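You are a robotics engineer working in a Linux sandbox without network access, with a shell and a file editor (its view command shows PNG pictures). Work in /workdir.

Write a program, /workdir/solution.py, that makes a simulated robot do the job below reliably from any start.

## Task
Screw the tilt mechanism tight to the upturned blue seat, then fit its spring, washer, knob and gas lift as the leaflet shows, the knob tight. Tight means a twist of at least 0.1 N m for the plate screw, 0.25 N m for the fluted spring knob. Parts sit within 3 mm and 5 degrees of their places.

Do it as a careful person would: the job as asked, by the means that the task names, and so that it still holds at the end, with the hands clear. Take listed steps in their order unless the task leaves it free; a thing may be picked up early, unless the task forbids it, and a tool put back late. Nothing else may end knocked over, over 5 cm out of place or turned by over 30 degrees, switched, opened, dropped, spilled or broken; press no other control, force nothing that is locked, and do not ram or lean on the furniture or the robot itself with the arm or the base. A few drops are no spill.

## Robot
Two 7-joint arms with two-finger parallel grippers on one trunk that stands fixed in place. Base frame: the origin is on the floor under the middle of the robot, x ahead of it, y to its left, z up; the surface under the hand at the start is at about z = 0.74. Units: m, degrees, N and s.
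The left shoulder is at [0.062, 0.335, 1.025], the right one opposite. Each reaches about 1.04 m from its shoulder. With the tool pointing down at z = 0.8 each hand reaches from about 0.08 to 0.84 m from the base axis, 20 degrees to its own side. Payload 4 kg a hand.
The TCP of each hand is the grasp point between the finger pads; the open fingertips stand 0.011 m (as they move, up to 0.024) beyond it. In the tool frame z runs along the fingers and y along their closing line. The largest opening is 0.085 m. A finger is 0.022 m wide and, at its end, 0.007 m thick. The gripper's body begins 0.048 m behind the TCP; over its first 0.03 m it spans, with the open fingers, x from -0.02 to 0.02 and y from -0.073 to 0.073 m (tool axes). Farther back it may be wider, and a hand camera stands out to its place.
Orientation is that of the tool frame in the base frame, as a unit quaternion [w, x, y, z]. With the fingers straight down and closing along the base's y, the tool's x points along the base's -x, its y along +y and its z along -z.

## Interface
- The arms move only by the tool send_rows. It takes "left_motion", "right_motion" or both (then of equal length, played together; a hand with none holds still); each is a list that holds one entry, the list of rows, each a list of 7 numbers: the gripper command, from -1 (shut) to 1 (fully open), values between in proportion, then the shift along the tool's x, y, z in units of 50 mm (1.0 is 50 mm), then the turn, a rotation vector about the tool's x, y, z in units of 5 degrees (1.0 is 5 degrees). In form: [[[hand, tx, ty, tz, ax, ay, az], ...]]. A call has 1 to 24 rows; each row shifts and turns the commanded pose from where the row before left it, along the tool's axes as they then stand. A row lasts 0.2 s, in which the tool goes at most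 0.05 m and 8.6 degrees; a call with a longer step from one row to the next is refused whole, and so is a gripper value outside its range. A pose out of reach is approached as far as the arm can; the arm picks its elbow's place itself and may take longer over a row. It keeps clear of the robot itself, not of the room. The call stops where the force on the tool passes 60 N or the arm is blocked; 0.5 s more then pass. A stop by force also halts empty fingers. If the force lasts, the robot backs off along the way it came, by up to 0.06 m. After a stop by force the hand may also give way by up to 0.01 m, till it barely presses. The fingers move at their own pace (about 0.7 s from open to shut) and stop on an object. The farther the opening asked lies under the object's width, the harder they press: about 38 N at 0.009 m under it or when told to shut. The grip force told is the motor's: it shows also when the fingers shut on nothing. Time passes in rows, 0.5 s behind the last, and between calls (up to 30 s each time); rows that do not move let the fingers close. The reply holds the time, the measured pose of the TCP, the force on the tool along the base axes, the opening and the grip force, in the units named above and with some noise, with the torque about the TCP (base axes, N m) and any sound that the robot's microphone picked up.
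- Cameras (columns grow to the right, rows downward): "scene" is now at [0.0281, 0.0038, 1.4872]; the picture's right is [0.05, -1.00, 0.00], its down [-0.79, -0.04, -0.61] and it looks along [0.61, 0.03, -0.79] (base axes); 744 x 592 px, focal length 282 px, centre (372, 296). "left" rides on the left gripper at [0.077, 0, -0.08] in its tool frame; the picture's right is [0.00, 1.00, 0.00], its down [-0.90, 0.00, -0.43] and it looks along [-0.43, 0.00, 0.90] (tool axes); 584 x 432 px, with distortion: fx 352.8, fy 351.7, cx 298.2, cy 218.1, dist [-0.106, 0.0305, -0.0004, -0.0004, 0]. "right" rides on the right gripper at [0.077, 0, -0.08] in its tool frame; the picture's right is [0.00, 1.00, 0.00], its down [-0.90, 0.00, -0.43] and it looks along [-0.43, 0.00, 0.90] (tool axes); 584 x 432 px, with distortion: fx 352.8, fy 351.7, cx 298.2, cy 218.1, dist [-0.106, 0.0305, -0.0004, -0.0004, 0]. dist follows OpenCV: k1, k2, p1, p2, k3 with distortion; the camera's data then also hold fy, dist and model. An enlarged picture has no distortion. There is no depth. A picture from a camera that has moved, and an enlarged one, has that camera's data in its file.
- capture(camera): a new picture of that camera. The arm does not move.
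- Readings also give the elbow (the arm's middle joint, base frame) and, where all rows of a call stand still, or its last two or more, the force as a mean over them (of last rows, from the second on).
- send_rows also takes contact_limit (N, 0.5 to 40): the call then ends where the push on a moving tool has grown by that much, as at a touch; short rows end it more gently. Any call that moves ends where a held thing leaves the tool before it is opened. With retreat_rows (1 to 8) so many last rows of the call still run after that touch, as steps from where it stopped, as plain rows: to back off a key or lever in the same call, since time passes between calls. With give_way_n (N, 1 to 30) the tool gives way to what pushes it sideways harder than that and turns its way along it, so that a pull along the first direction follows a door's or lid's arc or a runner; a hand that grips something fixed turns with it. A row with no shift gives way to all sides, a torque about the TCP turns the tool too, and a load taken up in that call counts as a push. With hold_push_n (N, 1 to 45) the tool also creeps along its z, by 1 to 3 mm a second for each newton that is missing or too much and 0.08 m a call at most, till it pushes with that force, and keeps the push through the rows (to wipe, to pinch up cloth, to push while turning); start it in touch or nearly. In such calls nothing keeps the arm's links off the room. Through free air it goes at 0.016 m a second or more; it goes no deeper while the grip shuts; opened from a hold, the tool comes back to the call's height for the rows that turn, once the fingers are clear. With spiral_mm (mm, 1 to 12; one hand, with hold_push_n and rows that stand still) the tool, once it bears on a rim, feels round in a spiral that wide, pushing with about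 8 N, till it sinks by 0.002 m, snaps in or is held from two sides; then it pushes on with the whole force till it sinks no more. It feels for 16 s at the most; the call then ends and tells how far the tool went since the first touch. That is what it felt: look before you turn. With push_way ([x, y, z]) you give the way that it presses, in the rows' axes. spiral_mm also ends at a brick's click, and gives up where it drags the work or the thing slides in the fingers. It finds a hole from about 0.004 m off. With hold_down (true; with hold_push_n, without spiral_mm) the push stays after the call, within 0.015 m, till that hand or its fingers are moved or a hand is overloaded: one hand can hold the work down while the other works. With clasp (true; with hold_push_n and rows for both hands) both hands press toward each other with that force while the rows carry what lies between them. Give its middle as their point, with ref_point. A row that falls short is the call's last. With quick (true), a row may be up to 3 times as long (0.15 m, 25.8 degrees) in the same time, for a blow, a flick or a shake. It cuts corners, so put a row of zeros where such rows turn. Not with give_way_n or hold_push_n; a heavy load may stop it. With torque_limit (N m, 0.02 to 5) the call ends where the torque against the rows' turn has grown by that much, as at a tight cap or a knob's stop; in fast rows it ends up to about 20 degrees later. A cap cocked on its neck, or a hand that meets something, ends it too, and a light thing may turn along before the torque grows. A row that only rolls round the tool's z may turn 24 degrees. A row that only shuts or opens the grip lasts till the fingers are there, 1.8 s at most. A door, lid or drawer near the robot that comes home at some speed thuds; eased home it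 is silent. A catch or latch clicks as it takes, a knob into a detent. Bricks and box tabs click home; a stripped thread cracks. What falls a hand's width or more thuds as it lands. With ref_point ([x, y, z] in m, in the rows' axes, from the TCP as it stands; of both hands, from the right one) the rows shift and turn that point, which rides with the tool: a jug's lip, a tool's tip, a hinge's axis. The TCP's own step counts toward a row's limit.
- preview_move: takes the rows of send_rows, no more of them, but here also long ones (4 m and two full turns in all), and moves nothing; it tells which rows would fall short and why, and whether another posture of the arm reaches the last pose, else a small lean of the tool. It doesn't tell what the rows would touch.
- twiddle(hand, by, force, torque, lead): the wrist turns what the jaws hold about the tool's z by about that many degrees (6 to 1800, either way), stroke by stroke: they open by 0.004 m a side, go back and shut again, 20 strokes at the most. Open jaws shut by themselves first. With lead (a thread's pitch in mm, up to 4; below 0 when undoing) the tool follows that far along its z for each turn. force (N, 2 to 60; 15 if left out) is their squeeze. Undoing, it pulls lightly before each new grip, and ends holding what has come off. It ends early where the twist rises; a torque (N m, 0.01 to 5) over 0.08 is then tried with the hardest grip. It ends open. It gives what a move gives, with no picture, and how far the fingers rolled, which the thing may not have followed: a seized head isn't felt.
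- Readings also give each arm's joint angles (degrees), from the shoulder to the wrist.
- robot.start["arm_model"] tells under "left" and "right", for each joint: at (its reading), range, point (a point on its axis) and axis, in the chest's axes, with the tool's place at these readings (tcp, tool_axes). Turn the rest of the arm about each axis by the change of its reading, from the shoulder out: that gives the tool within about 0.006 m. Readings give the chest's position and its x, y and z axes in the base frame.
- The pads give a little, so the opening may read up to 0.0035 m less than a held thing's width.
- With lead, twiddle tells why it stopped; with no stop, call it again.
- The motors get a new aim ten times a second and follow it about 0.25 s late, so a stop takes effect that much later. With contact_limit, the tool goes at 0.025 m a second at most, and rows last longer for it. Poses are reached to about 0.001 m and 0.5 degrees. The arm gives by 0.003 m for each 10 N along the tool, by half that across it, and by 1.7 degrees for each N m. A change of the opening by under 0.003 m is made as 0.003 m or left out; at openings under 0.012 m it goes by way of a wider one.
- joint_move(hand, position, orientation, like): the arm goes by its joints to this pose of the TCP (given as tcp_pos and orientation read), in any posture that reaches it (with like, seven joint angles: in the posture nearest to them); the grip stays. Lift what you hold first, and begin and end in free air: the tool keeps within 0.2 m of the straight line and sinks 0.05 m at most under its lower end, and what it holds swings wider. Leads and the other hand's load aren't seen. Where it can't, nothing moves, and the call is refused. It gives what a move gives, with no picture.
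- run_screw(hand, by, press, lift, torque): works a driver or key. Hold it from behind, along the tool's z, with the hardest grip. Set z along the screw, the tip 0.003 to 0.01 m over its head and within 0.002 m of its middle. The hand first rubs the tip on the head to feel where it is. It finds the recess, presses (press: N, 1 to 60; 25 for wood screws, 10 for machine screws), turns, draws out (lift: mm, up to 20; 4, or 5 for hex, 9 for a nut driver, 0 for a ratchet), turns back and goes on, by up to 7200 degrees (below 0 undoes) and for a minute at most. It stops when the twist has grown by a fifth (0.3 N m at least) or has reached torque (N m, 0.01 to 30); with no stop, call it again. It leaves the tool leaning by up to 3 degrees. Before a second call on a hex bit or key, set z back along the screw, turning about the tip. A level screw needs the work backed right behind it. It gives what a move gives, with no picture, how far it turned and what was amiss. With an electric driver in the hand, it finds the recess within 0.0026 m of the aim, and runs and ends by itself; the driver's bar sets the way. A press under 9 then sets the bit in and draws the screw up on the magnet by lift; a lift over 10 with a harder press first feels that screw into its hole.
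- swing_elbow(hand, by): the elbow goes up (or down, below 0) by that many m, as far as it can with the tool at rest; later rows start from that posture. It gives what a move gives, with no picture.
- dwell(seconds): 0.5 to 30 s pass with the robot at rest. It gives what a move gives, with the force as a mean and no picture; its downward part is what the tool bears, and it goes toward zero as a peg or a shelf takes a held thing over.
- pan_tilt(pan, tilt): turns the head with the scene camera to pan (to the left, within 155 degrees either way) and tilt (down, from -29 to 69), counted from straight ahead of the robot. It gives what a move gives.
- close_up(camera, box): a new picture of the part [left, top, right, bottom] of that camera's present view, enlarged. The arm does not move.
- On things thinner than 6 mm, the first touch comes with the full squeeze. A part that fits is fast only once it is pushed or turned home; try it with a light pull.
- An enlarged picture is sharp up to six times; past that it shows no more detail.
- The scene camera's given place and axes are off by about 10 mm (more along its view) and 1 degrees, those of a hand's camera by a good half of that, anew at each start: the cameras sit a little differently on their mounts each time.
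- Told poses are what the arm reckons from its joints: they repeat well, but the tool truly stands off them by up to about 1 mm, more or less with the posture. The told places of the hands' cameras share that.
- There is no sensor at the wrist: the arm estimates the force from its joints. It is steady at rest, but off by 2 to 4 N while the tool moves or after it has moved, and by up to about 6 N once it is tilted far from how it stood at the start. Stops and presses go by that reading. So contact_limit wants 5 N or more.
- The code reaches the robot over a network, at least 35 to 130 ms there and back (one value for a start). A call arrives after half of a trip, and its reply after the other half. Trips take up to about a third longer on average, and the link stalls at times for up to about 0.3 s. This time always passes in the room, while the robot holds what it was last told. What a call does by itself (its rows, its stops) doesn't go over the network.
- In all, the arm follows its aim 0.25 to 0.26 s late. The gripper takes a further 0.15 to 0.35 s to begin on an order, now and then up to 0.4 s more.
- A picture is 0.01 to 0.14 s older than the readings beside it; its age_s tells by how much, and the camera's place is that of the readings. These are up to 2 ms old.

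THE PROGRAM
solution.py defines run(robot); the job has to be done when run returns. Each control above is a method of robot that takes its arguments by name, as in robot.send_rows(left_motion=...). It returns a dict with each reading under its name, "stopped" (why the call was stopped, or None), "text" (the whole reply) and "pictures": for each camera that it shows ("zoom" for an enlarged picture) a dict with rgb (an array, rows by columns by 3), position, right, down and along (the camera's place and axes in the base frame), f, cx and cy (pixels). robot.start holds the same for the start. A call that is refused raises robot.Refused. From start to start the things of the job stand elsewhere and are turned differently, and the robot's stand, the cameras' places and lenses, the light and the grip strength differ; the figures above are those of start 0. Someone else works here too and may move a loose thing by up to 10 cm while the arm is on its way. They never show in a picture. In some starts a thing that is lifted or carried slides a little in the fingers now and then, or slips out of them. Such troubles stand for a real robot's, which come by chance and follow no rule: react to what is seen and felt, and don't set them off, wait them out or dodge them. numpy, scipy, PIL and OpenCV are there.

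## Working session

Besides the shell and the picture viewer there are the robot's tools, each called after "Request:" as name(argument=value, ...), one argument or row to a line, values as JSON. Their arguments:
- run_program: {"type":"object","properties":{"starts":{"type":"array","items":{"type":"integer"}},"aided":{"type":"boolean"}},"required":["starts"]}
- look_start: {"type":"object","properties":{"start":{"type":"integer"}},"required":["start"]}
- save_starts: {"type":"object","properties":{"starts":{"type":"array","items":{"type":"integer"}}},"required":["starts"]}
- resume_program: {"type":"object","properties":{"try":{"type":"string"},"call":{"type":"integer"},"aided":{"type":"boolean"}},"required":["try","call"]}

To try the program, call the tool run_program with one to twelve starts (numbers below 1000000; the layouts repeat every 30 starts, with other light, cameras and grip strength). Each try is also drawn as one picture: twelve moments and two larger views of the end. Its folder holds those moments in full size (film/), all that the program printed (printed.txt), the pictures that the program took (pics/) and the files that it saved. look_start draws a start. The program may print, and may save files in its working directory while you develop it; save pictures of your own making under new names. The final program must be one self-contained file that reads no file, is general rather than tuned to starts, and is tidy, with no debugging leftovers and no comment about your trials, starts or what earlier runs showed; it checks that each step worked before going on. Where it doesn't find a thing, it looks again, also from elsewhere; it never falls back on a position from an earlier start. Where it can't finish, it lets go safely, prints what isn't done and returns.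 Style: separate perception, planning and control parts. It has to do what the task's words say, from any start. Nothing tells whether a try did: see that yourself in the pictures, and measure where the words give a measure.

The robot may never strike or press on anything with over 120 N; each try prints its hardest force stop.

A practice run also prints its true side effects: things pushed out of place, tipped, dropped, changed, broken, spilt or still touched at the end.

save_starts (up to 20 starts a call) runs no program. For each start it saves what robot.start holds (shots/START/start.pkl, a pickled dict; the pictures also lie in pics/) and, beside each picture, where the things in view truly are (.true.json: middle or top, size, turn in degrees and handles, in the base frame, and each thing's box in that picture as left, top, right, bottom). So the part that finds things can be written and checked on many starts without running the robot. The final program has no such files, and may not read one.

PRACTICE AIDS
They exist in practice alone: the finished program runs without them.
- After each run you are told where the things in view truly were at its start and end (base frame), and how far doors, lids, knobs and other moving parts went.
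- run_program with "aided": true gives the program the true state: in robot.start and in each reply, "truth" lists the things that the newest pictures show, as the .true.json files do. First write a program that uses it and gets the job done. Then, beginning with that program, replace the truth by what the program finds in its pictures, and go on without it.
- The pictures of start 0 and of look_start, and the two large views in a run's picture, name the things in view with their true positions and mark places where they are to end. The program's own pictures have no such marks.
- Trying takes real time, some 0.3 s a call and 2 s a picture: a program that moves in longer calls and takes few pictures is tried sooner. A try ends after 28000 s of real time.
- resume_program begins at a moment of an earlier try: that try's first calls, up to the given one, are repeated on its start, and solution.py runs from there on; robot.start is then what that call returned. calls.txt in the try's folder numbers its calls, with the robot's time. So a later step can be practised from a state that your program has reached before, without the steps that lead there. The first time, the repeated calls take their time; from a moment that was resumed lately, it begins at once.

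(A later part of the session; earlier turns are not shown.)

```bash
cd /workdir && cat src/f_job.py
```

```text
# ======================================================================================
# The job
# ======================================================================================

BOARD_TOP, SEAT_TOP = TABLE + 0.009, TABLE + 0.055
# The scores by colour that call for a closer look at once, and for want of anything better.
LIKELY, POSSIBLE = {SCREW: 0.7, SPRING: 0.7, WASHER: 0.6, KNOB: 0.7}, 0.35
# For each kind, the least evidence of edges that convinces.
CONVINCING = {SCREW: 0.25, SPRING: 0.45, WASHER: 0.55, KNOB: 0.45}
# Heights in the mechanism's frame at which the feet of the parts come to rest on the stud.
ON_STUD = {SPRING: 0.028, WASHER: 0.0695, KNOB: 0.0835}
SCREW_LOOSE, SCREW_TIGHT, KNOB_TIGHT, LIFT_HOME = -0.012, -0.017, 0.076, 0.028
# A fit that breaks down on a bad picture is a mishap like any other.
MISHAPS = (Failure, ArithmeticError, LookupError, ValueError)


class Job:
    """The steps of the leaflet, each of which checks its own result."""

    def __init__(self, robot):
        self.link, self.world = Link(robot), World()
        self.workers = {side: Worker(Arm(self.link, side, robot.start["arm_model"][side]), self.world)
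                        for side in ("left", "right")}
        self.reaches = {side: worker.reach for side, worker in self.workers.items()}
        self.seat = self.mechanism = self.board = self.driver = self.lift = None
        self.tray = self.bare_seat = None
        self.screws, self.driven, self.tight, self.last_seen = {}, set(), set(), {}

    def use(self, side):
        """That arm's worker, with the other arm out of the way."""
        for other, worker in self.workers.items():
            if other != side:
                worker.park()
        return self.workers[side]

    def nearest(self, point):
        def effort(worker):
            return norm(point - worker.arm.kinematics.shoulder) + 0.1 * worker.parked + worker.holding
        return self.use(min(self.workers.values(), key=effort).arm.side)

    def try_survey(self, point, *arguments, **options):
        """Views of a point by the nearer arm; none if it cannot look there."""
        worker = self.nearest(point)
        try:
            return worker.survey(point, *arguments, **options)
        except Failure:
            return []

    def insist(self, step, *arguments, times=5):
        """Does a step, and does it again after each mishap."""
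        for left in reversed(range(times)):
            try:
                return step(*arguments)
            except MISHAPS as failure:
                print(f"Mishap: {failure}.")
                if self.mechanism and self.mechanism.fitted:
                    self.mechanism.sure = False
                for worker in self.workers.values():
                    worker.recover()
                if not left:
                    raise

    # ---- Getting to know the table ----

    def get_ready(self):
        for worker in self.workers.values():
            calibrated = worker.arm.calibrate()
            worker.arm.jaws(WIDEST)
            worker.park()
            if not (calibrated or worker.arm.calibrate()):
                raise Failure(f"the {worker.arm.side} camera does not show the fingers")

    def look_round(self):
        view = self.link.overview(np.array(lattice((0.42, 0.95), (-0.6, 0.68), (TABLE, 1.0))))
        self.world.things.clear()

        def spot(kind, centre, half_y, yaws=(0,)):
            places = grid(centre, 0.24, half_y, 0.006)
            pose, score = likely_poses([view], kind, places, [turn(UP, yaw) for yaw in yaws])[0]
            if score < 0.35:
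                raise Failure(f"the {kind.name} is not to be seen")
            return self.world.add(kind, pose)

        self.seat = spot(SEAT, np.array([0.68, 0.05, SEAT_TOP]), 0.4)
        left, right = (level(self.seat.pose.p + side * 0.4 * Y, BOARD_TOP) for side in (1, -1))
        self.mechanism = spot(MECHANISM, left, 0.24, range(-30, 31, 10))
        self.lift = spot(GAS_LIFT, left, 0.24)
        self.board = spot(PARTS_BOARD, right, 0.24, (-8, 0, 8))
        self.driver = spot(DRIVER, right - 0.003 * UP, 0.24)

    def locate(self, side, thing, distance, yaw, outline=None, **options):
        """Finds one of the large things from above or in front, and again if it was far off."""
        kind, worker = thing.kind, self.use(side)
        for half, enough in ((0.07, 0.56), (0.07, 0.52), (0.13, 0.48), (0.07, 0.42)):
            views = worker.survey(thing.middle, distance, [(0.05, 0.02), (-0.05, 0.02)], [()],
                                  subject=thing, **options)
            pose, merit = find_level(views, kind, thing.pose, half, yaw, outline)
            if merit > 0.42:
                shift, thing.pose = norm(pose.p - thing.pose.p), pose
                if shift < 0.05 and merit > enough:
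                    thing.sure = True
                    return
            else:
                distance += 0.04
        raise Failure(f"the {kind.name} was not found")

    def locate_standing(self, side, thing):
        self.locate(side, thing, 0.28, 10 * (thing.kind is not GAS_LIFT),
                    above(thing.kind, HOLDERS[thing.kind] + 0.002), pitches=(40, 30, 20))
        if thing.pose.p[2] < SEAT_TOP:
            thing.home = thing.pose
            self.world.surround(thing)

    def map_table(self):
        rough = self.seat.pose.p
        self.locate("left", self.seat, 0.35, 10)
        for thing in self.world.things[1:]:
            thing.pose = thing.pose.shifted(self.seat.pose.p - rough)
        self.locate_standing("left", self.lift)
        self.locate("left", self.mechanism, 0.33, 20)
        self.locate_standing("right", self.driver)
        self.locate("right", self.board, 0.3, 15)
        self.world.surround(self.seat)
        self.world.surround(self.mechanism)
        self.tray = self.mechanism.pose

    # ---- The small parts ----

    def loose(self, kind):
        return [thing for thing in self.world.all(kind) if not thing.fitted]

    def examine(self, kind, point, way=1):
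        """Looks closely for a small thing near a point and notes it in the world."""
        offsets = way * (0.04 + kind.radius) * np.array([[1, -0.2], [0, 1], [-1, -0.2]])
        for share in (1.0, 0.6, 0.3):
            views = self.try_survey(point, 0.13 + 2.5 * kind.radius, share * offsets,
                                    [(point, kind.radius + 0.018)])
            if views:
                break
        else:
            return
        views = [view.without(self.world.screens(decoys=False)) for view in views]
        find = functools.partial(find_round, views, kind, ground=self.world.ground,
                                 holes=self.board.pose(RACK_HOLES) if kind is SCREW else ())
        pose, merit = find(point)
        if np.abs(pose(kind.middle) - point).max() > 0.006:
            pose, merit = max((pose, merit), find(pose(kind.middle)), key=lambda result: result[1])
        known = [norm(pose(kind.middle) - thing.middle) for thing in self.world.all(kind)]
        if merit > CONVINCING[kind] and min(known, default=1.0) > 0.005:
            self.world.add(kind, pose).sure = True

    def scan(self, stand, kinds):
        """What may be small things round a place: (score, kind, middle) for each."""
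        stand = level(stand, min(self.world.ground(stand), SEAT_TOP))
        tiles = [(stand + offset, 0.056) for offset in lattice((-0.045, 0.045), (-0.06, 0.06), [0])]
        views = self.try_survey(stand + 0.02 * UP, 0.23, [(0, 0.015)], tiles)
        if not views:
            return []
        views = [view.without(self.world.screens()) for view in views]
        places = grid(stand, 0.09, 0.12, 0.003)
        places[..., 2] = self.world.ground(places)
        return [(score, kind, pose(kind.middle)) for kind in kinds for pose, score in likely_poses(
            views, kind, places - (kind is SCREW) * 0.007 * UP, [np.eye(3)], 3 * LOOSE_PARTS[kind])]

    def search(self, wanted, near, farthest):
        """Scans the table outward from a point till all that is wanted has been found."""
        stands = grid(near, 0.42, 1.1, 0.14).reshape(-1, 3)
        local = self.seat.pose.inverse()(stands)
        stands = stands[(np.abs(local[:, 0] + 0.04) < 0.2) & (np.abs(local[:, 1] + 0.05) < 0.6)]
        sightings, tried = [], {kind: [] for kind in wanted}

        def missing():
            return [kind for kind, count in wanted.items() if len(self.loose(kind)) < count]

        def follow_up(thoroughly):
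            for score, kind, point in sorted(sightings, key=lambda s: (-s[1].radius, -s[0])):
                others = joined(*(t.shape for t in self.world.things if t.kind in LOOSE_PARTS))
                if (score > (POSSIBLE if thoroughly else LIKELY[kind])
                        and kind in missing() and distance(others, point) > 0.004
                        and all(norm(point - other) > 0.008 for other in tried[kind])):
                    tried[kind].append(point)
                    self.examine(kind, point)

        for stand in sorted(stands[norm(stands - near) < farthest], key=lambda s: norm(s - near)):
            if missing():
                sightings += self.scan(stand, missing())
                follow_up(False)
        follow_up(True)

    def at_hand(self, kind):
        """The loose things of a kind, looked for anew where they may have moved."""
        for thing in self.loose(kind):
            if not thing.sure:
                self.world.things.remove(thing)
                self.last_seen[kind], before = thing.middle, self.loose(kind)
                self.examine(kind, level(thing.middle, self.world.ground(thing.middle) + kind.width / 2),
                             (-1) ** len(thing.failed))
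                if self.loose(kind) == before:
                    self.search({kind: len(before) + 1}, self.last_seen[kind], 0.22)
                for found in self.loose(kind)[len(before):]:
                    found.failed, found.moves = thing.failed, thing.moves
        if not self.loose(kind):
            self.search({kind: 1}, self.last_seen.get(kind, self.board.pose.p), 1.2)
        if not self.loose(kind):
            raise Failure(f"no {kind.name} was found")
        return self.loose(kind)

    def pick(self, plan):
        """Takes a small thing as planned, after a last look whether it is still there."""
        worker, thing = self.use(plan.side), plan.thing
        worker.spread(max(plan.grip.opening, 0.04))
        worker.travel(plan.take.shifted(0.035 * UP), [plan.take])
        view = worker.arm.look(thing.middle, thing.kind.radius + 0.015)
        pose, merit = find_near([view], thing.kind.outline, thing.pose, [3, 3, 0.5], 0.8)
        if None not in thing.failed and (merit < 0.2 or norm(pose.p - thing.pose.p) > 3.5 * MM):
            thing.sure = False
            thing.failed.append(None)
            raise Failure(f"the {thing.kind.name} is not where it was")
        worker.take(thing, plan.grip, plan.take)
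        worker.arm.shift(0.02 * UP, pace=0.25)
        return worker

    def fetch(self, kind, goal, rise):
        """Has one of the arms hold a thing ready for the goal; returns its worker and its plan."""
        for _ in range(8):
            things = self.at_hand(kind) if kind in LOOSE_PARTS else [self.find_fallen(kind)]
            in_the_way = [thing for thing in things if norm(thing.middle - goal.p) < 0.035]
            plan, final = plan_fitting(self.reaches, self.world, in_the_way or things, goal, rise)
            if plan is None:
                for thing in things:
                    thing.sure = False
                    thing.failed.append(None)
                raise Failure(f"no way was found to take the {kind.name}")
            worker = self.pick(plan)
            if final:
                return worker, plan
            worker.set_down(plan.leave)
            plan.thing.failed.clear()
            plan.thing.moves += 1
        raise Failure(f"the {kind.name} does not come to lie well")

    def fit_into(self, worker, tool, mouth, radius, find, depth, enough):
        """Brings the load's foot into, or over, something of the mechanism whose mouth is given."""
        tool = self.mechanism.pose.inverse() @ tool
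        for hops in (worker.HOPS[:1], worker.HOPS[:7], worker.HOPS[:7], worker.HOPS):
            self.track()
            self.use(worker.arm.side)
            mechanism = self.mechanism.pose
            hover = (mechanism @ tool).shifted((mouth[2] + 0.014 - (tool @ worker.held).p[2]) * UP)
            views = worker.glimpse(mechanism(mouth), radius, hover, [mechanism @ tool])
            pose, merit = find(views, mechanism)
            if merit > 0.45:
                self.note_shift(pose.p - mechanism.p)
            elif len(hops) == 1:
                self.mechanism.sure = False
                continue
            target = (pose if merit > 0.35 else mechanism)(mouth)
            worker.check_load()
            goal = worker.tool_for(target - enough * UP)
            if worker.slid or room(worker.obstacles, laden_cloud(worker.grip.width), goal) < 0:
                raise Failure(f"the {worker.load.kind.name} has turned in the fingers")
            worker.travel(worker.tool_for(target + 0.012 * UP), [goal])
            if worker.insert(target, worker.clear_depth(target, enough + 1.5 * MM, depth), enough, hops):
                return
            self.mechanism.sure &= len(hops) == 1
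        raise Failure(f"the {worker.load.kind.name} does not go in")

    # ---- The mechanism ----

    def over_holes(self, thing):
        """Views from straight over the two near holes of the seat or the mechanism."""
        worker = self.use("right" if self.workers["left"].load is self.lift else "left")
        return [view.without(joined(*(grown(screw.shape, 4 * MM) for screw in self.screws.values())))
                for hole in thing.pose(HOLES[2:])
                for view in worker.survey(hole, 0.17, [(0, 0)], [(hole, 0.03)], (-25, -35, -15), thing)]

    def measure(self, thing, *outlines):
        """Measures the seat or the mechanism closely; returns the views."""
        views = self.over_holes(thing)
        pose, merit = find_flat(views, thing.pose, *outlines)
        thing.sure = merit > 0.4
        if not thing.sure:
            raise Failure(f"the {thing.kind.name} is not where it was")
        thing.pose = pose
        return views

    def note_shift(self, offset):
        """Takes note that some part of the work was seen off its place."""
        if norm(offset[:2]) > 3.5 * MM:
            self.world.shift_work(Pose(level(offset, 0)))
            self.mechanism.sure = False

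    def track(self):
        """Measures the work anew if it may have slid; only two screws tie the mechanism to the seat."""
        mechanism = self.mechanism
        if mechanism.sure:
            return
        pose, merit = find_flat(self.over_holes(mechanism), mechanism.pose, plate_edges)
        if merit < 0.55:
            views = self.nearest(mechanism.middle).survey(
< truncated lines 303-323 >
        if self.screws:
            worker.slide(goal, HOLES[min(self.screws)])
        else:
            worker.arm.shift(0.012 * UP, pace=0.15, within=5 * MM)
            worker.set_down(goal @ worker.held.inverse(), HOLES)
        mechanism.pose = Pose(level(mechanism.pose.p, goal.p[2]), turn(UP, mechanism.pose.yaw))

    def seat_under(self, views):
        """Finds the seat with the mechanism on it; tells whether that could be done."""
        pose = self.bare_seat and find_weave(*self.bare_seat, views, self.mechanism.pose)
        self.seat.pose, self.seat.sure = pose or self.seat.pose, bool(pose)
        return self.seat.sure

    def mount_mechanism(self):
        """Sets the mechanism on the seat, again and again till its holes lie over the seat's."""
        mechanism, seat, aim = self.mechanism, self.seat, Pose()
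        if not mechanism.sure:
            mechanism.pose = Pose(level(mechanism.pose.p, max(BOARD_TOP, height_at(
                seat.shape, mechanism.pose.p))), turn(UP, mechanism.pose.yaw))
            self.locate("left", mechanism, 0.33, 40)
        for tolerance in (0.8, 0.8, 0.9, 1.0, 1.0, 1.1, 1.2, 1.3, 1.3):
            on_seat = mechanism.pose.p[2] > SEAT_TOP - 0.01
            if not on_seat:
                if not seat.sure:
                    self.locate("left", seat, 0.35, 10)
                self.bare_seat = self.measure(seat, insert_edges), seat.pose
            views = self.measure(mechanism, plate_edges, all_hole_edges)
            if on_seat and not self.seat_under(views):
                self.carry_mechanism(seat.pose if self.screws else self.tray)
                continue
            miss = seat.pose.inverse() @ mechanism.pose
            worst = norm(miss(HOLES) - HOLES).max()
            if worst < tolerance * MM:
                mechanism.fitted = seat.fitted = True
                return
            if worst < 3 * MM:
                aim = aim @ Pose().toward(miss.inverse(), 0.5)
            self.carry_mechanism(seat.pose @ aim)
        raise Failure("the mechanism's holes do not meet the seat's")

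    # ---- The tall things: the driver and the gas lift ----

    def find_fallen(self, kind):
        """Looks from high up round the place where a tall thing was lost, and then closely."""
        thing = self.world.all(kind)[0]
        near = thing.lost_at if thing.pose is thing.home else thing.middle
        thing.pose = thing.home
        for aside in (0, 0.25, -0.25, 0.5, -0.5):
            stand = np.array([self.seat.pose.p[0], np.clip(near[1] + aside, -0.55, 0.65), SEAT_TOP])
            views = self.try_survey(stand, 0.38, [(0.05, 0.06), (-0.05, -0.04)], [()])
            places = grid(stand, 0.26, 0.24, 0.008)
            places[..., 2] = self.world.ground(places) + kind.width / 2
            rotations = [lying(BODY, way).R for way in range(0, 180, 12)]
            for rough, score in likely_poses(views, kind, places, rotations, 3, 6) if views else []:
                views = score > POSSIBLE and self.try_survey(
                    rough.p, 0.3, [(0.07, 0.0), (0, 0.06), (-0.07, 0.0)], [()], subject=self.mechanism)
                if views:
                    pose, merit = find_lying(views, kind, rough.p, bearing(rough.axis))
                    if merit > 0.45:
                        thing.pose = pose
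                        return thing
        raise Failure(f"the fallen {kind.name} was not found")

    def stand_up(self, side, thing):
        """Has a tall thing that has slid in the fingers, or out of them, stand in its holder again."""
        if thing.lost_at is not None and thing.kind in HOLDERS:
            try:
                self.locate_standing(side, thing)
            except Failure:
                thing.kind, thing.pose = FALLEN[thing.kind], thing.home
        if thing.kind not in HOLDERS:
            worker, plan = self.fetch(thing.kind, thing.home, 0.085)
            thing.kind = min((kind for kind in FALLEN if FALLEN[kind] is thing.kind),
                             key=lambda kind: abs(kind.width - worker.arm.opening))
            thing.home = Pose(thing.home.p, (plan.leave @ plan.grip.tool.inverse()).R)
        thing.lost_at = None
        for worker in self.workers.values():
            if worker.slid:
                self.use(worker.arm.side).put_back()

    def take_standing(self, side, thing, turns=(0,)):
        """Has an arm hold the driver or the gas lift, drawn out of its holder from the side."""
        worker, grip = self.use(side), STANDING_GRIPS[thing.kind]
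        worker.check_hold()
        if worker.holding:
            return worker
        self.locate_standing(side, thing)
        poses = [thing.pose @ Pose(R=turn(UP, a)) for a in turns]
        tool = plan_turn(worker.reach, self.world.obstacles(thing), grip, poses, 0.08)
        worker.spread(grip.opening)
        worker.travel(tool.shifted(-0.07 * unit(level(tool.axis, 0))), [tool, tool.shifted(0.1 * UP)])
        outline = above(thing.kind, 0.066)
        _, merit = find_near([worker.arm.look()], outline, thing.pose, [5, 5, 0.5], 1.5)
        if merit < 0.42:
            raise Failure(f"the {thing.kind.name} is not where it was")
        worker.take(thing, grip, tool)
        thing.home = Pose(thing.home.p, (tool @ grip.tool.inverse()).R)
        worker.arm.shift(0.08 * UP, pace=0.25, within=5 * MM)
        worker.check_load()
        if worker.slid:
            worker.lower(thing.pose.p[2] - 0.003)
            worker.release()
            thing.pose = tool @ grip.tool.inverse()
            raise Failure(f"the {thing.kind.name} has slid in the fingers")
        return worker

    # ---- The screws ----

    def over_screw(self, index, spread):
        head = self.mechanism.pose(HOLES[index] + 0.008 * UP)
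        return self.nearest(head).survey(head, 0.15, [(spread, 0), (-spread, 0)], [(head, 0.027)],
                                         subject=self.screws[index])

    def screw_height(self, views, index):
        """How high a screw's tip is over the seat (None if unseen) and how far its head is aside."""
        plate, merit = find_hole(views, self.mechanism.pose, HOLES[index], empty=False)
        if merit < 0.35:
            plate = self.mechanism.pose
            self.mechanism.sure &= len(self.screws) == len(HOLES)
        feet = [pose(HOLES[index] + SCREW_LOOSE * UP) for pose in (plate, self.mechanism.pose)]
        pose, merit = find_near(views, head_edges, Pose(feet[0]), [8, 8, 9], 0.9)
        askew = min(norm((pose.p - foot)[:2]) for foot in feet)
        if askew > 2.8 * MM or norm((pose.p - feet[1])[:2]) > 3.5 * MM:
            self.note_shift(plate.p - self.mechanism.pose.p)
        if merit < 0.5 or askew > 6 * MM:
            self.mechanism.sure = False
            return None, askew
        self.screws[index].pose = pose
        return pose.p[2] - plate.p[2], askew

    def screw_stands(self, index):
        """Whether the screw stands on its thread; one that is not in its hole is a loose part again."""
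        screw, unseen = self.screws[index], 0
        for spread in (0.035, 0.025, 0.045, 0.035):
            self.track()
            height, askew = self.screw_height(self.over_screw(index, spread), index)
            screw.fitted = height is not None and height < SCREW_LOOSE + 0.006
            unseen += not screw.fitted
            if unseen == 2:
                break
            if screw.fitted and self.mechanism.sure:
                sunk = index not in self.driven and height < SCREW_LOOSE - 0.003
                if askew < 2.8 * MM and not sunk:
                    break
                foot = self.mechanism.pose(HOLES[index] + (SCREW_TIGHT if sunk else height) * UP)
                self.nearest(foot).reseat(screw, foot, sunk * (SCREW_LOOSE - SCREW_TIGHT + MM))
        if not screw.fitted:
            self.screws.pop(index).sure = False
        return screw.fitted

    def place_screw(self, index):
        if not self.mechanism.fitted:
            self.mount_mechanism()
        self.track()
        if index not in self.screws:
            hole = HOLES[index]
            worker, plan = self.fetch(SCREW, Pose(self.mechanism.pose(hole - 0.006 * UP)), 0.024)
            bore = level(self.mechanism.pose.inverse()(self.seat.pose(hole)), PLATE_THICKNESS)
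            self.fit_into(worker, plan.leave, bore, 0.005, functools.partial(find_hole, hole=hole),
                          0.014, 0.0055)
            worker.release()
            self.screws[index], plan.thing.fitted = plan.thing, True
            plan.thing.pose = Pose(self.mechanism.pose(hole + SCREW_LOOSE * UP))
        if not self.screw_stands(index):
            raise Failure("the screw does not stand in its hole")

    def drive_screw(self, index):
        screw, clicked = self.screws[index], False
        for attempt, hop in enumerate([0 * UP] * 3 + Worker.HOPS[1:7]):
            self.stand_up("right", self.driver)
            if attempt in (2, 5) and not clicked:
                self.return_driver()
            self.track()
            worker = self.take_standing("right", self.driver)
            head = screw.pose(SCREW.length * UP)
            tool = worker.side_for(head, head, 0.008)
            hover = tool.shifted(0.016 * UP)
            height, _ = self.screw_height(worker.glimpse(head, 0.008, hover, [tool]), index)
            if height is None:
                if not self.screw_stands(index):
                    return
                height = screw.pose.p[2] - self.mechanism.pose.p[2]
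                self.use("right").travel(hover, [tool])
            if clicked and height < SCREW_TIGHT + 2.2 * MM:
                return self.tight.add(index)
            worker.check_load()
            if worker.slid:
                continue
            self.driven.add(index)
            clicked = worker.drive(screw.pose(SCREW.length * UP) + 0.7 * hop)
        raise Failure("the driver does not tighten the screw")

    def return_driver(self):
        self.stand_up("right", self.driver)
        if self.workers["right"].holding:
            self.use("right").put_back()

    def fasten_mechanism(self):
        for _ in range(3):
            for index in (3, 0, 1, 2):
                if index not in self.screws:
                    self.insist(self.place_screw, index, times=8)
            for index in (0, 3, 1, 2):
                if index not in self.tight:
                    self.insist(self.drive_screw, index)
            if len(self.tight) == len(HOLES):
                return self.stow_driver()
            self.insist(self.return_driver)
        raise Failure("the screws do not stay in their holes")

    def stow_driver(self):
        """Puts the driver away; the work goes on even if a fallen one cannot be taken up."""
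        try:
            self.insist(self.return_driver, times=4)
        except MISHAPS:
            if self.workers["right"].holding:
                raise
            print("Not done: putting the driver back.")

    # ---- Spring, washer, knob and gas lift ----

    def proud(self, thing, foot):
        """By how much a part on the mechanism is seen to stand higher than it should."""
        kind, goal = thing.kind, Pose(self.mechanism.pose(foot))
        middle = goal(kind.middle)
        views = self.nearest(middle).survey(middle, 0.15 + 1.5 * kind.radius, [(0.05, 0), (-0.05, 0)],
                                            [(middle, kind.radius + 0.02)], (15, 30, 0, 40, -15), thing)
        pose, merit = find_near(views, kind.outline, goal, [7, 7, 12], 1.2)
        thing.sure = merit > 0.35
        thing.pose = pose if thing.sure else goal
        return pose.p[2] - goal.p[2] if thing.sure else np.inf

    def put_on_stud(self, kind):
        self.track()
        foot = level(STUD_TOP, ON_STUD[kind])
        depth = STUD_TOP[2] - foot[2]
        worker, plan = self.fetch(kind, Pose(self.mechanism.pose(foot)), depth + 0.014)
        self.fit_into(worker, plan.leave, STUD_TOP, 0.004, find_stud, depth + 0.004, depth - 0.005)
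        worker.release()
        if self.proud(plan.thing, foot) > 0.004:
            raise Failure(f"the {kind.name} has not gone down the stud")
        plan.thing.fitted = True

    def tighten_knob(self):
        self.track()
        knob = self.world.all(KNOB)[0]
        for _ in range(4):
            side, grip, stroke = plan_stroke(self.reaches, self.world.obstacles(knob), knob.pose.p)
            travel = knob.pose.p[2] - self.mechanism.pose.p[2] - KNOB_TIGHT
            firm = self.use(side).wind(grip, stroke, max(travel, 0))
            if self.proud(knob, level(STUD_TOP, KNOB_TIGHT)) < 2.5 * MM and firm:
                return
        raise Failure("the knob does not come tight")

    def fit_lift(self):
        self.stand_up("left", self.lift)
        self.track()
        worker = self.take_standing("left", self.lift, range(-45, 46, 15))
        foot = level(SOCKET_TOP, LIFT_HOME)
        tool = worker.side_for(self.mechanism.pose(foot), self.mechanism.pose(SOCKET_TOP), 0.016)
        self.fit_into(worker, tool, SOCKET_TOP, 0.016, find_socket, 0.033, 0.022)
        worker.arm.press(25, 2)
        worker.release()
        if self.proud(self.lift, foot) > 0.006:
            if not self.lift.sure:
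                self.lift.lost_at = self.lift.middle
            raise Failure("the gas lift has not gone home")
        self.lift.fitted = True

    def steps(self):
        insist = self.insist
        return [
            ("finding the parts", lambda: [insist(step, times=3) for step in (
                self.get_ready, self.look_round, self.map_table)]),
            ("putting the mechanism on the seat", lambda: insist(self.mount_mechanism)),
            ("finding the small parts", lambda: insist(self.search, LOOSE_PARTS, self.board.pose.p, 0.3)),
            ("screwing the mechanism tight", self.fasten_mechanism),
            ("fitting the spring", lambda: insist(self.put_on_stud, SPRING)),
            ("fitting the washer", lambda: insist(self.put_on_stud, WASHER)),
            ("fitting the knob", lambda: insist(self.put_on_stud, KNOB)),
            ("tightening the knob", lambda: insist(self.tighten_knob, times=3)),
            ("fitting the gas lift", lambda: insist(self.fit_lift))]

    def stand_clear(self):
        for worker in self.workers.values():
            actions = [worker.recover, worker.let_go, worker.park]
            if worker.tall_load:
                actions.insert(1, worker.put_back)
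            for action in actions:
                try:
                    action()
                except MISHAPS as failure:
                    print(f"While drawing back: {failure}.")


def run(robot):
    job = Job(robot)
    steps = job.steps()
    try:
        while steps:
            steps[0][1]()
            print(f"Done: {steps.pop(0)[0]}.")
    except MISHAPS as failure:
        print(f"Gave up: {failure}. Not done: {'; '.join(name for name, _ in steps)}.")
    finally:
        job.stand_clear()
```

```bash
cd /workdir && sed -n 298,326p src/f_job.py; cat src/e_worker.py
```

```text
        if mechanism.sure:
            return
        pose, merit = find_flat(self.over_holes(mechanism), mechanism.pose, plate_edges)
        if merit < 0.55:
            views = self.nearest(mechanism.middle).survey(
                mechanism.middle, 0.33, [(0.05, 0.02), (-0.05, 0.02)], [()], subject=mechanism)
            pose, merit = find_level(views, MECHANISM, mechanism.pose, 0.11, 15, by_colour=False)
        if len(self.screws) < 2 and (merit < 0.42 or norm(pose(HOLES) - mechanism.pose(HOLES)).max() > 0.004):
            mechanism.fitted = False
            raise Failure("the mechanism has slid")
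        if merit < 0.35:
            raise Failure("the seat is not where it was")
        self.world.shift_work(pose @ mechanism.pose.inverse())
        mechanism.sure = True

    def carry_mechanism(self, goal):
        """Lifts the mechanism to the goal, or swings it there round a screw that stands in it."""
        worker, mechanism = self.use("left"), self.mechanism
        grip = min(MECHANISM_GRIPS, key=lambda g: g.cost + worker.reach.strain(self.seat.pose @ g.tool))
        take, leave = mechanism.pose @ grip.tool, goal @ grip.tool
        worker.travel(take.shifted(0.09 * UP), [take, leave.shifted(0.03 * UP), leave])
        _, merit = find_near([worker.arm.look()], MECHANISM.outline, mechanism.pose, [4, 4, 0], 1.2)
        if merit < 0.3:
            mechanism.sure = False
            raise Failure("the tilt mechanism is not where it was")
        worker.take(mechanism, grip, take)
        if self.screws:
            worker.slide(goal, HOLES[min(self.screws)])
        else:


class Worker:
    """An arm that knows the world: it travels, looks at things, takes them and puts them down."""

    HOPS = [radius * MM * heading(a) for radius, step in ((0, 360), (1.7, 60), (3.2, 30))
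            for a in range(0, 360, step)]

    def __init__(self, arm, world):
        self.arm, self.world = arm, world
        self.reach = Reach(arm.kinematics)
        self.load = self.grip = self.held = self.source = None
        self.parked = False

    @property
    def obstacles(self):
        return self.world.obstacles(self.load)

    @property
    def cloud(self):
        return laden_cloud(self.arm.opening, self.load and self.load.kind, self.held)

    @property
    def tall_load(self):
        return self.holding and self.load.kind in HOLDERS

    @property
    def holding(self):
        return (self.load is not None
                and abs(self.arm.opening - self.grip.width) < 4.2 * MM + 0.08 * self.grip.width)

    @property
    def slid(self):
        """Whether a tall load has to be taken anew, as it does not sit as it should."""
        return self.tall_load and (self.grip is not STANDING_GRIPS[self.load.kind]
                                   or norm((self.grip.tool @ self.held).p) > 0.015)

    def check_hold(self):
        if self.load and not self.holding:
            raise Failure(f"the {self.load.kind.name} has left the fingers")

    # ---- Travelling ----

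    def travel(self, goal, then=()):
        """Goes round all obstacles to the goal, in a posture that suits the poses to follow."""
        self.check_hold()
        self.parked = False
        if self._go(goal, then):
            return
        for height, poses in itertools.product((1.19, 1.11)[not self.tall_load:], (then, then[:1], ())):
            high = self.reach.transit(goal, height)
            for route in routes(self.obstacles, self.cloud, high, goal):
                postures = self.reach.postures_for([high, *route, *poses], self.arm.posture)
                if postures:
                    self._rise(height)
                    if self._swing(high, postures) and self._go(goal, (), strict=False):
                        return
        raise Failure(f"the {self.arm.side} arm finds no way")

    def _go(self, goal, then, strict=True):
        arm, pace = self.arm, 0.6 if self.load else 0.85
        for route in routes(self.obstacles, self.cloud, arm.pose, goal):
            easy = not strict or self.reach.follows(arm.posture, [arm.pose, *route, *then])
            if easy and arm.can_follow(route) and (not then or arm.can_follow([*route, *then])):
                for leg in (route[:1], route[1:-1], route[-1:]):
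                    if any(np.array(arm.pose.gap(leg[-1])) > (MM, 0.5)):
                        arm.move(*leg, pace=pace)
                return True
        return False

    def _rise(self, height):
        pose = self.arm.pose
        goals = [self.reach.transit(pose, height), Pose(level(pose.p, height), pose.R)]
        if not self.tall_load:
            goals.append(self.reach.transit(straightened(pose), height))
        if pose.p[2] > height - 0.02 or any(self._go(goal, (), strict=False) for goal in goals):
            return
        for _ in range(3):
            pose = self.arm.pose
            self.arm.send(self.arm.rows([Pose(level(pose.p, height), pose.R)], 0.5), contact_limit=20)
        if self.arm.pose.p[2] < 1.03:
            raise Failure(f"the {self.arm.side} arm cannot rise")

    def _swing(self, pose, postures):
        """Takes up one of the postures, in small steps if need be; tells whether it did."""
        if any(self.arm.swing_to(pose, posture) for posture in postures):
            return True
        for posture in postures:
            halts = self.reach.halts(self.arm.posture[0], posture)
            if (self._clear([self.arm.pose, *(halt for halt, _ in halts)], 0.028)
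                    and all(self.arm.swing_to(*halt) for halt in halts)):
                return True
        return False

    def _clear(self, poses, gap):
        obstacles, cloud = self.obstacles, self.cloud
        return all(room(obstacles, cloud, pose) > gap for pose in between(poses, 0.01, 8))

    def spread(self, opening):
        """Sets the empty jaws, rising first where they lack the room for it."""
        pose, before = self.arm.pose, self.arm.opening
        if abs(opening - before) < 3 * MM:
            return
        clouds = [laden_cloud(width) for width in np.linspace(before, opening, 5)[1:]]
        for rise in np.arange(0, 0.3, 0.02) if opening > before else [0]:
            if all(room(self.obstacles, cloud, pose.shifted(rise * UP)) > 0.012 for cloud in clouds):
                break
        if rise:
            self.travel(pose.shifted(rise * UP))
        self.arm.jaws(opening)

    def park(self):
        """Goes out of the other arm's way; a tall load stays upright."""
        if not self.parked:
            side = np.sign(self.arm.kinematics.shoulder[1])
            self.travel(Pose([0.64, 0.52 * side, 1.16], tool_axes(-10 * side, 45)) if self.tall_load
                        else Pose([0.40, 0.47 * side, 1.14], tool_axes(180, -10)))
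            self.parked = True

    # ---- Looking ----

    def survey(self, point, distance, offsets, shots, pitches=(-25, -10, -40, 5), subject=None):
        """Views from a few stands round a point; shots lists the (point, half) to take at each."""
        if not self.load:
            self.spread(WIDEST)
        poses = self.reach.stands(self.obstacles, self.world.obstacles(self.load, subject), self.cloud,
                                  self.arm.mount, point, 0.025 if subject else 0.01, distance, offsets, pitches)
        self.travel(poses[0], poses[1:])
        return self._shoot(poses, shots)

    def _shoot(self, poses, shots):
        views = []
        for pose in poses:
            if not self._clear([self.arm.pose, pose], 3 * MM):
                self.travel(pose)
            elif self.arm.pose.gap(pose)[0] > 2 * MM:
                self.arm.move(pose, pace=0.6)
            views += [self.arm.look(*shot) for shot in shots]
        return views

    def _glimpses(self, point, radius, tool):
        carried = joined(*finger_shapes(self.arm.opening), self._burden)
        points = point + np.array(circle(radius, 1.5 * MM, 6))
        return self.reach.glimpses(self.obstacles, self.cloud, self.arm.mount, carried, points, tool)

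    @property
    def _burden(self):
        return moved(grown(self.load.kind.shape, MM), self.held)

    def glimpse(self, point, radius, tool, then=()):
        """Two views of a place from near a tool pose, with the fingers and their load left out."""
        poses = self._glimpses(point, radius, tool)
        self.travel([*poses, tool][0], [*poses[1:], tool, *then])
        views = self._shoot(poses, [(point, radius + 0.022)])
        return [view.without(moved(self._burden, pose)) for view, pose in zip(views, poses)]

    def side_for(self, foot, mouth, radius):
        """The tool pose that has the load's foot at a place, from a side that shows the mouth."""
        rise = (mouth[2] + 0.016 - foot[2]) * UP

        def direct(tool):
            return any(self.reach.follows(self.arm.posture, [self.arm.pose, *route, tool])
                       for route in routes(self.obstacles, self.cloud, self.arm.pose, tool.shifted(rise)))

        return plan_turn(self.reach, self.obstacles, self.grip, turned_round(Pose(foot)), rise[2] + 0.012,
                         [lambda tool: self._glimpses(mouth, radius, tool.shifted(rise)), direct])

    def check_load(self):
        """Looks how the load now sits in the fingers."""
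        self.check_hold()
        kind, tool = self.load.kind, self.arm.pose
        pose, pinch = tool @ self.held, tool(self.grip.pinch)
        middle = level([0, 0], min(self.grip.pivot[2], kind.length) / 2)
        view = self.arm.look(pose(middle), middle[2] + kind.width / 2 + 0.008 + 0.04 * self.tall_load)
        guess = pose, pose.inverse()(pinch) if self.tall_load else self.grip.pivot
        pose, merit = find_held(view, kind, *guess)
        if self.tall_load:
            other, other_merit = find_slid(view, kind, *guess)
            if other_merit > merit + 0.1:
                pose, merit = other, other_merit
        if FALLEN.get(kind) is FALLEN_DRIVER:
            pose = find_bit([view, self.arm.look(pose.p, 0.025)], kind, pose, pose.inverse()(pinch))
        if merit > 0.2:
            self.held = tool.inverse() @ pose

    # ---- Taking and leaving ----

    def take(self, thing, grip, tool):
        """Closes in from where the hand stands, and grips."""
        arm = self.arm
        thing.sure = False
        thing.failed.append(grip)
        self.grip = grip
        arm.jaws(grip.opening)
        way = tool.p - arm.pose.p
        if norm(way) > 0.03:
            arm.move(tool.shifted(-0.025 * unit(way)), pace=0.4)
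        arm.move(tool.shifted(-0.012 * unit(way)), pace=0.3, within=0.5 * MM)
        if arm.feel(tool.p - arm.pose.p, 9, 0.02) and arm.pose.gap(tool)[0] > 3 * MM:
            raise Failure(f"something is in the way of the fingers at the {thing.kind.name}")
        arm.jaws(max(grip.width - 0.014, 0))
        self.load, self.source = thing, arm.pose
        self.held = Pose(arm.pose.inverse()(tool.p) * [1, 0, 1]) @ grip.tool.inverse()
        if not self.holding:
            raise Failure(f"the {thing.kind.name} was missed")

    def tool_for(self, foot):
        """The tool pose near the present one that has the load upright with its foot there."""
        return Pose(foot, (self.arm.pose @ self.held).levelled().R) @ self.held.inverse()

    @property
    def foot(self):
        return (self.arm.pose @ self.held).p

    def lower(self, z, speed=0.012):
        """Lowers the load's foot to a height, or till it rests; returns the height reached."""
        for limit, share in ((5.0, 1.0), (6.0, 0.5)):
            way = (z - self.foot[2]) * UP
            if way[2] > -MM or not self.arm.feel(way, limit, share * speed):
                break
        self.check_hold()
        return self.foot[2]

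    def insert(self, mouth, depth, enough, hops, speed=0.008):
        """Taps for a way in round the mouth; tells whether the foot went in far enough."""
        clear, tapped = mouth[2] + 2.5 * MM, mouth[2] - min(depth, 0.008)
        for hop in hops:
            if self.foot[2] < clear - MM:
                self.arm.shift((clear - self.foot[2]) * UP, pace=0.2)
            self.arm.move(self.tool_for(level(mouth + hop, clear)), pace=0.25, within=0.6 * MM)
            self.arm.feel((tapped - self.foot[2]) * UP, 5.0, 0.004)
            if self.foot[2] > mouth[2] + 1.2 * MM:
                self.arm.feel((tapped - self.foot[2]) * UP, 5.0, 0.004)
            if self.foot[2] < mouth[2] - 0.005 and self.lower(mouth[2] - depth, speed) < mouth[2] - enough:
                return True
            clear = np.clip(self.foot[2] + 2.0 * MM, clear, mouth[2] + 0.006)
        self.arm.shift((mouth[2] + 0.012 - self.foot[2]) * UP, pace=0.2)
        return False

    def clear_depth(self, mouth, least, most):
        """How deep under the mouth the load's foot may go before the hand meets anything."""
        cloud, tool = laden_cloud(self.grip.opening), self.tool_for(mouth)
        depths = np.arange(least, most + 0.25 * MM, 0.5 * MM)
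        blocked = [room(self.obstacles, cloud, tool.shifted(-z * UP)) < 1.6 * MM for z in depths[1:]]
        return depths[(blocked + [True]).index(True)]

    def reseat(self, screw, foot, rise):
        """Centres a screw's head over its foot between the jaws, and draws it up by a rise, if any."""
        grip = Grip([0, 0, 23.9 if rise else 21.6], tool_axes(0, 0), 3.0, 11, play=17)
        poses = [Pose(foot, turn(UP, bearing(screw.pose.p - foot) + a))
                 for a in (90, -90, 65, -65, 115, -115, 0, 180)]
        tool = plan_turn(self.reach, self.world.obstacles(screw), grip, poses, 0.035)
        self.spread(grip.opening)
        self.travel(tool.shifted(0.03 * UP), [tool])
        self.grip = grip
        self.arm.move(tool.shifted(0.008 * UP), pace=0.3, within=0.5 * MM)
        self.arm.feel(tool.p - self.arm.pose.p, 7, 0.005)
        self.arm.jaws(0 if rise else grip.width + 2.5 * MM)
        if rise:
            self.arm.feel(rise * UP, 7, 0.004)
        self.release()

    def drive(self, head):
        """Presses the driver's bit into a screw's head; tells whether the clutch has clicked."""
        arm = self.arm
        self.travel(self.tool_for(head + 0.012 * UP))
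        arm.move(self.tool_for(head + 0.003 * UP), pace=0.25, within=0.5 * MM)
        arm.feel(-0.007 * UP, 5, 0.006)
        heights, clicked = [self.foot[2]], False
        while not clicked and (len(heights) < 4 or heights[-4] - heights[-1] > 0.6 * MM):
            clicked = "click" in arm.press(15, 2)["text"]
            heights.append(self.foot[2])
        eased = arm.pose.turned(turn(UP, 4), self.foot).shifted(0.006 * UP)
        clicked |= "click" in arm.send(arm.rows([eased], 0.2))["text"]
        arm.shift(0.02 * UP, pace=0.2, within=0.012)
        return clicked

    def wind(self, grip, stroke, travel):
        """Turns the knob stroke by stroke, following it down; tells whether it came to a firm stop."""
        arm, turned, stops = self.arm, 0.0, 0
        self.spread(grip.opening)
        self.travel(stroke[0].shifted(0.04 * UP), stroke)
        self.grip = grip
        while stops < 2 and turned < (travel / KNOB_PITCH + 2) * 360:
            poses = [tool.shifted(-min(turned / 360 * KNOB_PITCH, travel) * UP) for tool in stroke]
            arm.move(poses[0], pace=0.4, within=MM)
            if abs(arm.jaws(grip.width - 0.009) - grip.width) > 0.006:
                break
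            stopped = arm.send(arm.rows(poses[1:], 0.15 if stops else 0.7), torque_limit=0.5)["stopped"]
            gained = -twist(poses[0], arm.pose) % 360 if stopped else 30 * (len(poses) - 1)
            turned += gained
            stops = (stops + 1 if gained < 25 else 1) if stopped else 0
            arm.jaws(grip.opening)
            arm.move(*poses[int(gained // 30)::-1], pace=1.0)
        self.release()
        return stops == 2

    def release(self):
        """Opens the jaws and draws the hand off."""
        load, tall = self.load, self.grip in STANDING_GRIPS.values()
        if load:
            load.pose, tall = self.arm.pose @ self.held, load.kind in HOLDERS
            if tall and not self.holding:
                load.lost_at, load.pose = load.middle, load.home
        self.load = None
        self.arm.jaws(self.grip.opening)
        away = -0.07 * unit(level(self.arm.pose.axis, 0)) + 0.02 * UP if tall else 0.035 * UP
        self.arm.shift(away, pace=0.35, within=5 * MM)

    def set_down(self, tool, marks=None):
        """Carries the load to a tool pose, lowers it till it rests, and lets go.

        With marks, points of the load, it is lifted and lowered till they are in their places.
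        """
        goal = tool @ self.held
        self.travel(tool.shifted(0.012 * UP), [tool])
        for rise in [0.012] if marks is None else [0.004] * 8:
            self.arm.move(tool.shifted(rise * UP), pace=0.3, within=0.4 * MM)
            self.lower(goal.p[2] - 0.003, 1.5 * rise)
            if marks is not None:
                misses = ((self.arm.pose @ self.held)(marks) - goal(marks)) * [1, 1, 0]
                if norm(misses).max() < 0.5 * MM:
                    break
                tool = tool.shifted(-0.5 * misses.mean(0))
        self.release()

    def slide(self, goal, pivot):
        """Slides the load to the goal while it turns about one of its points, and lets go."""
        start = self.arm.pose @ self.held @ Pose(pivot)
        end = Pose(level(goal(pivot), start.p[2]), goal.R)
        tool = start.inverse() @ self.arm.pose
        self.arm.move(*(pose @ tool for pose in list(between([start, end], 0.01, 3))[1:]),
                      pace=0.15, within=0.5 * MM, contact_limit=20)
        self.release()

    def put_back(self):
        """Stands the driver or the gas lift in its holder."""
        thing, depth = self.load, HOLDERS[self.load.kind]
        tool = thing.home @ self.held.inverse()
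        self.travel(tool.shifted((depth + 0.021) * UP), [tool])
        self.check_load()
        if not self.insert(thing.home.p + depth * UP, depth + 0.003, depth - 0.009, self.HOPS):
            raise Failure(f"the {thing.kind.name} does not go back into its holder")
        self.release()
        thing.pose = thing.home

    def let_go(self):
        """Lowers whatever is held till it rests, and draws the hand off."""
        if self.holding:
            tool = self.arm.pose
            if self.foot[2] > 0.95:
                over_source = Pose(level(self.source.p, tool.p[2]), tool.R)
                self.arm.send(self.arm.rows([over_source], 0.5), contact_limit=15)
            self.lower(TABLE, 0.025)
        if self.load or self.grip and room(self.world.obstacles(), self.cloud, self.arm.pose) < 0.01:
            self.release()

    def recover(self):
        """After a mishap: a tall thing stays in the hand, any other goes back where it lay."""
        try:
            if self.holding:
                self.arm.shift(0.02 * UP, pace=0.3, within=5 * MM)
            if self.holding and not self.tall_load:
                self.set_down(self.source)
        except Failure as failure:
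            print(f"While drawing back: {failure}.")
        if not self.tall_load:
            self.let_go()
```

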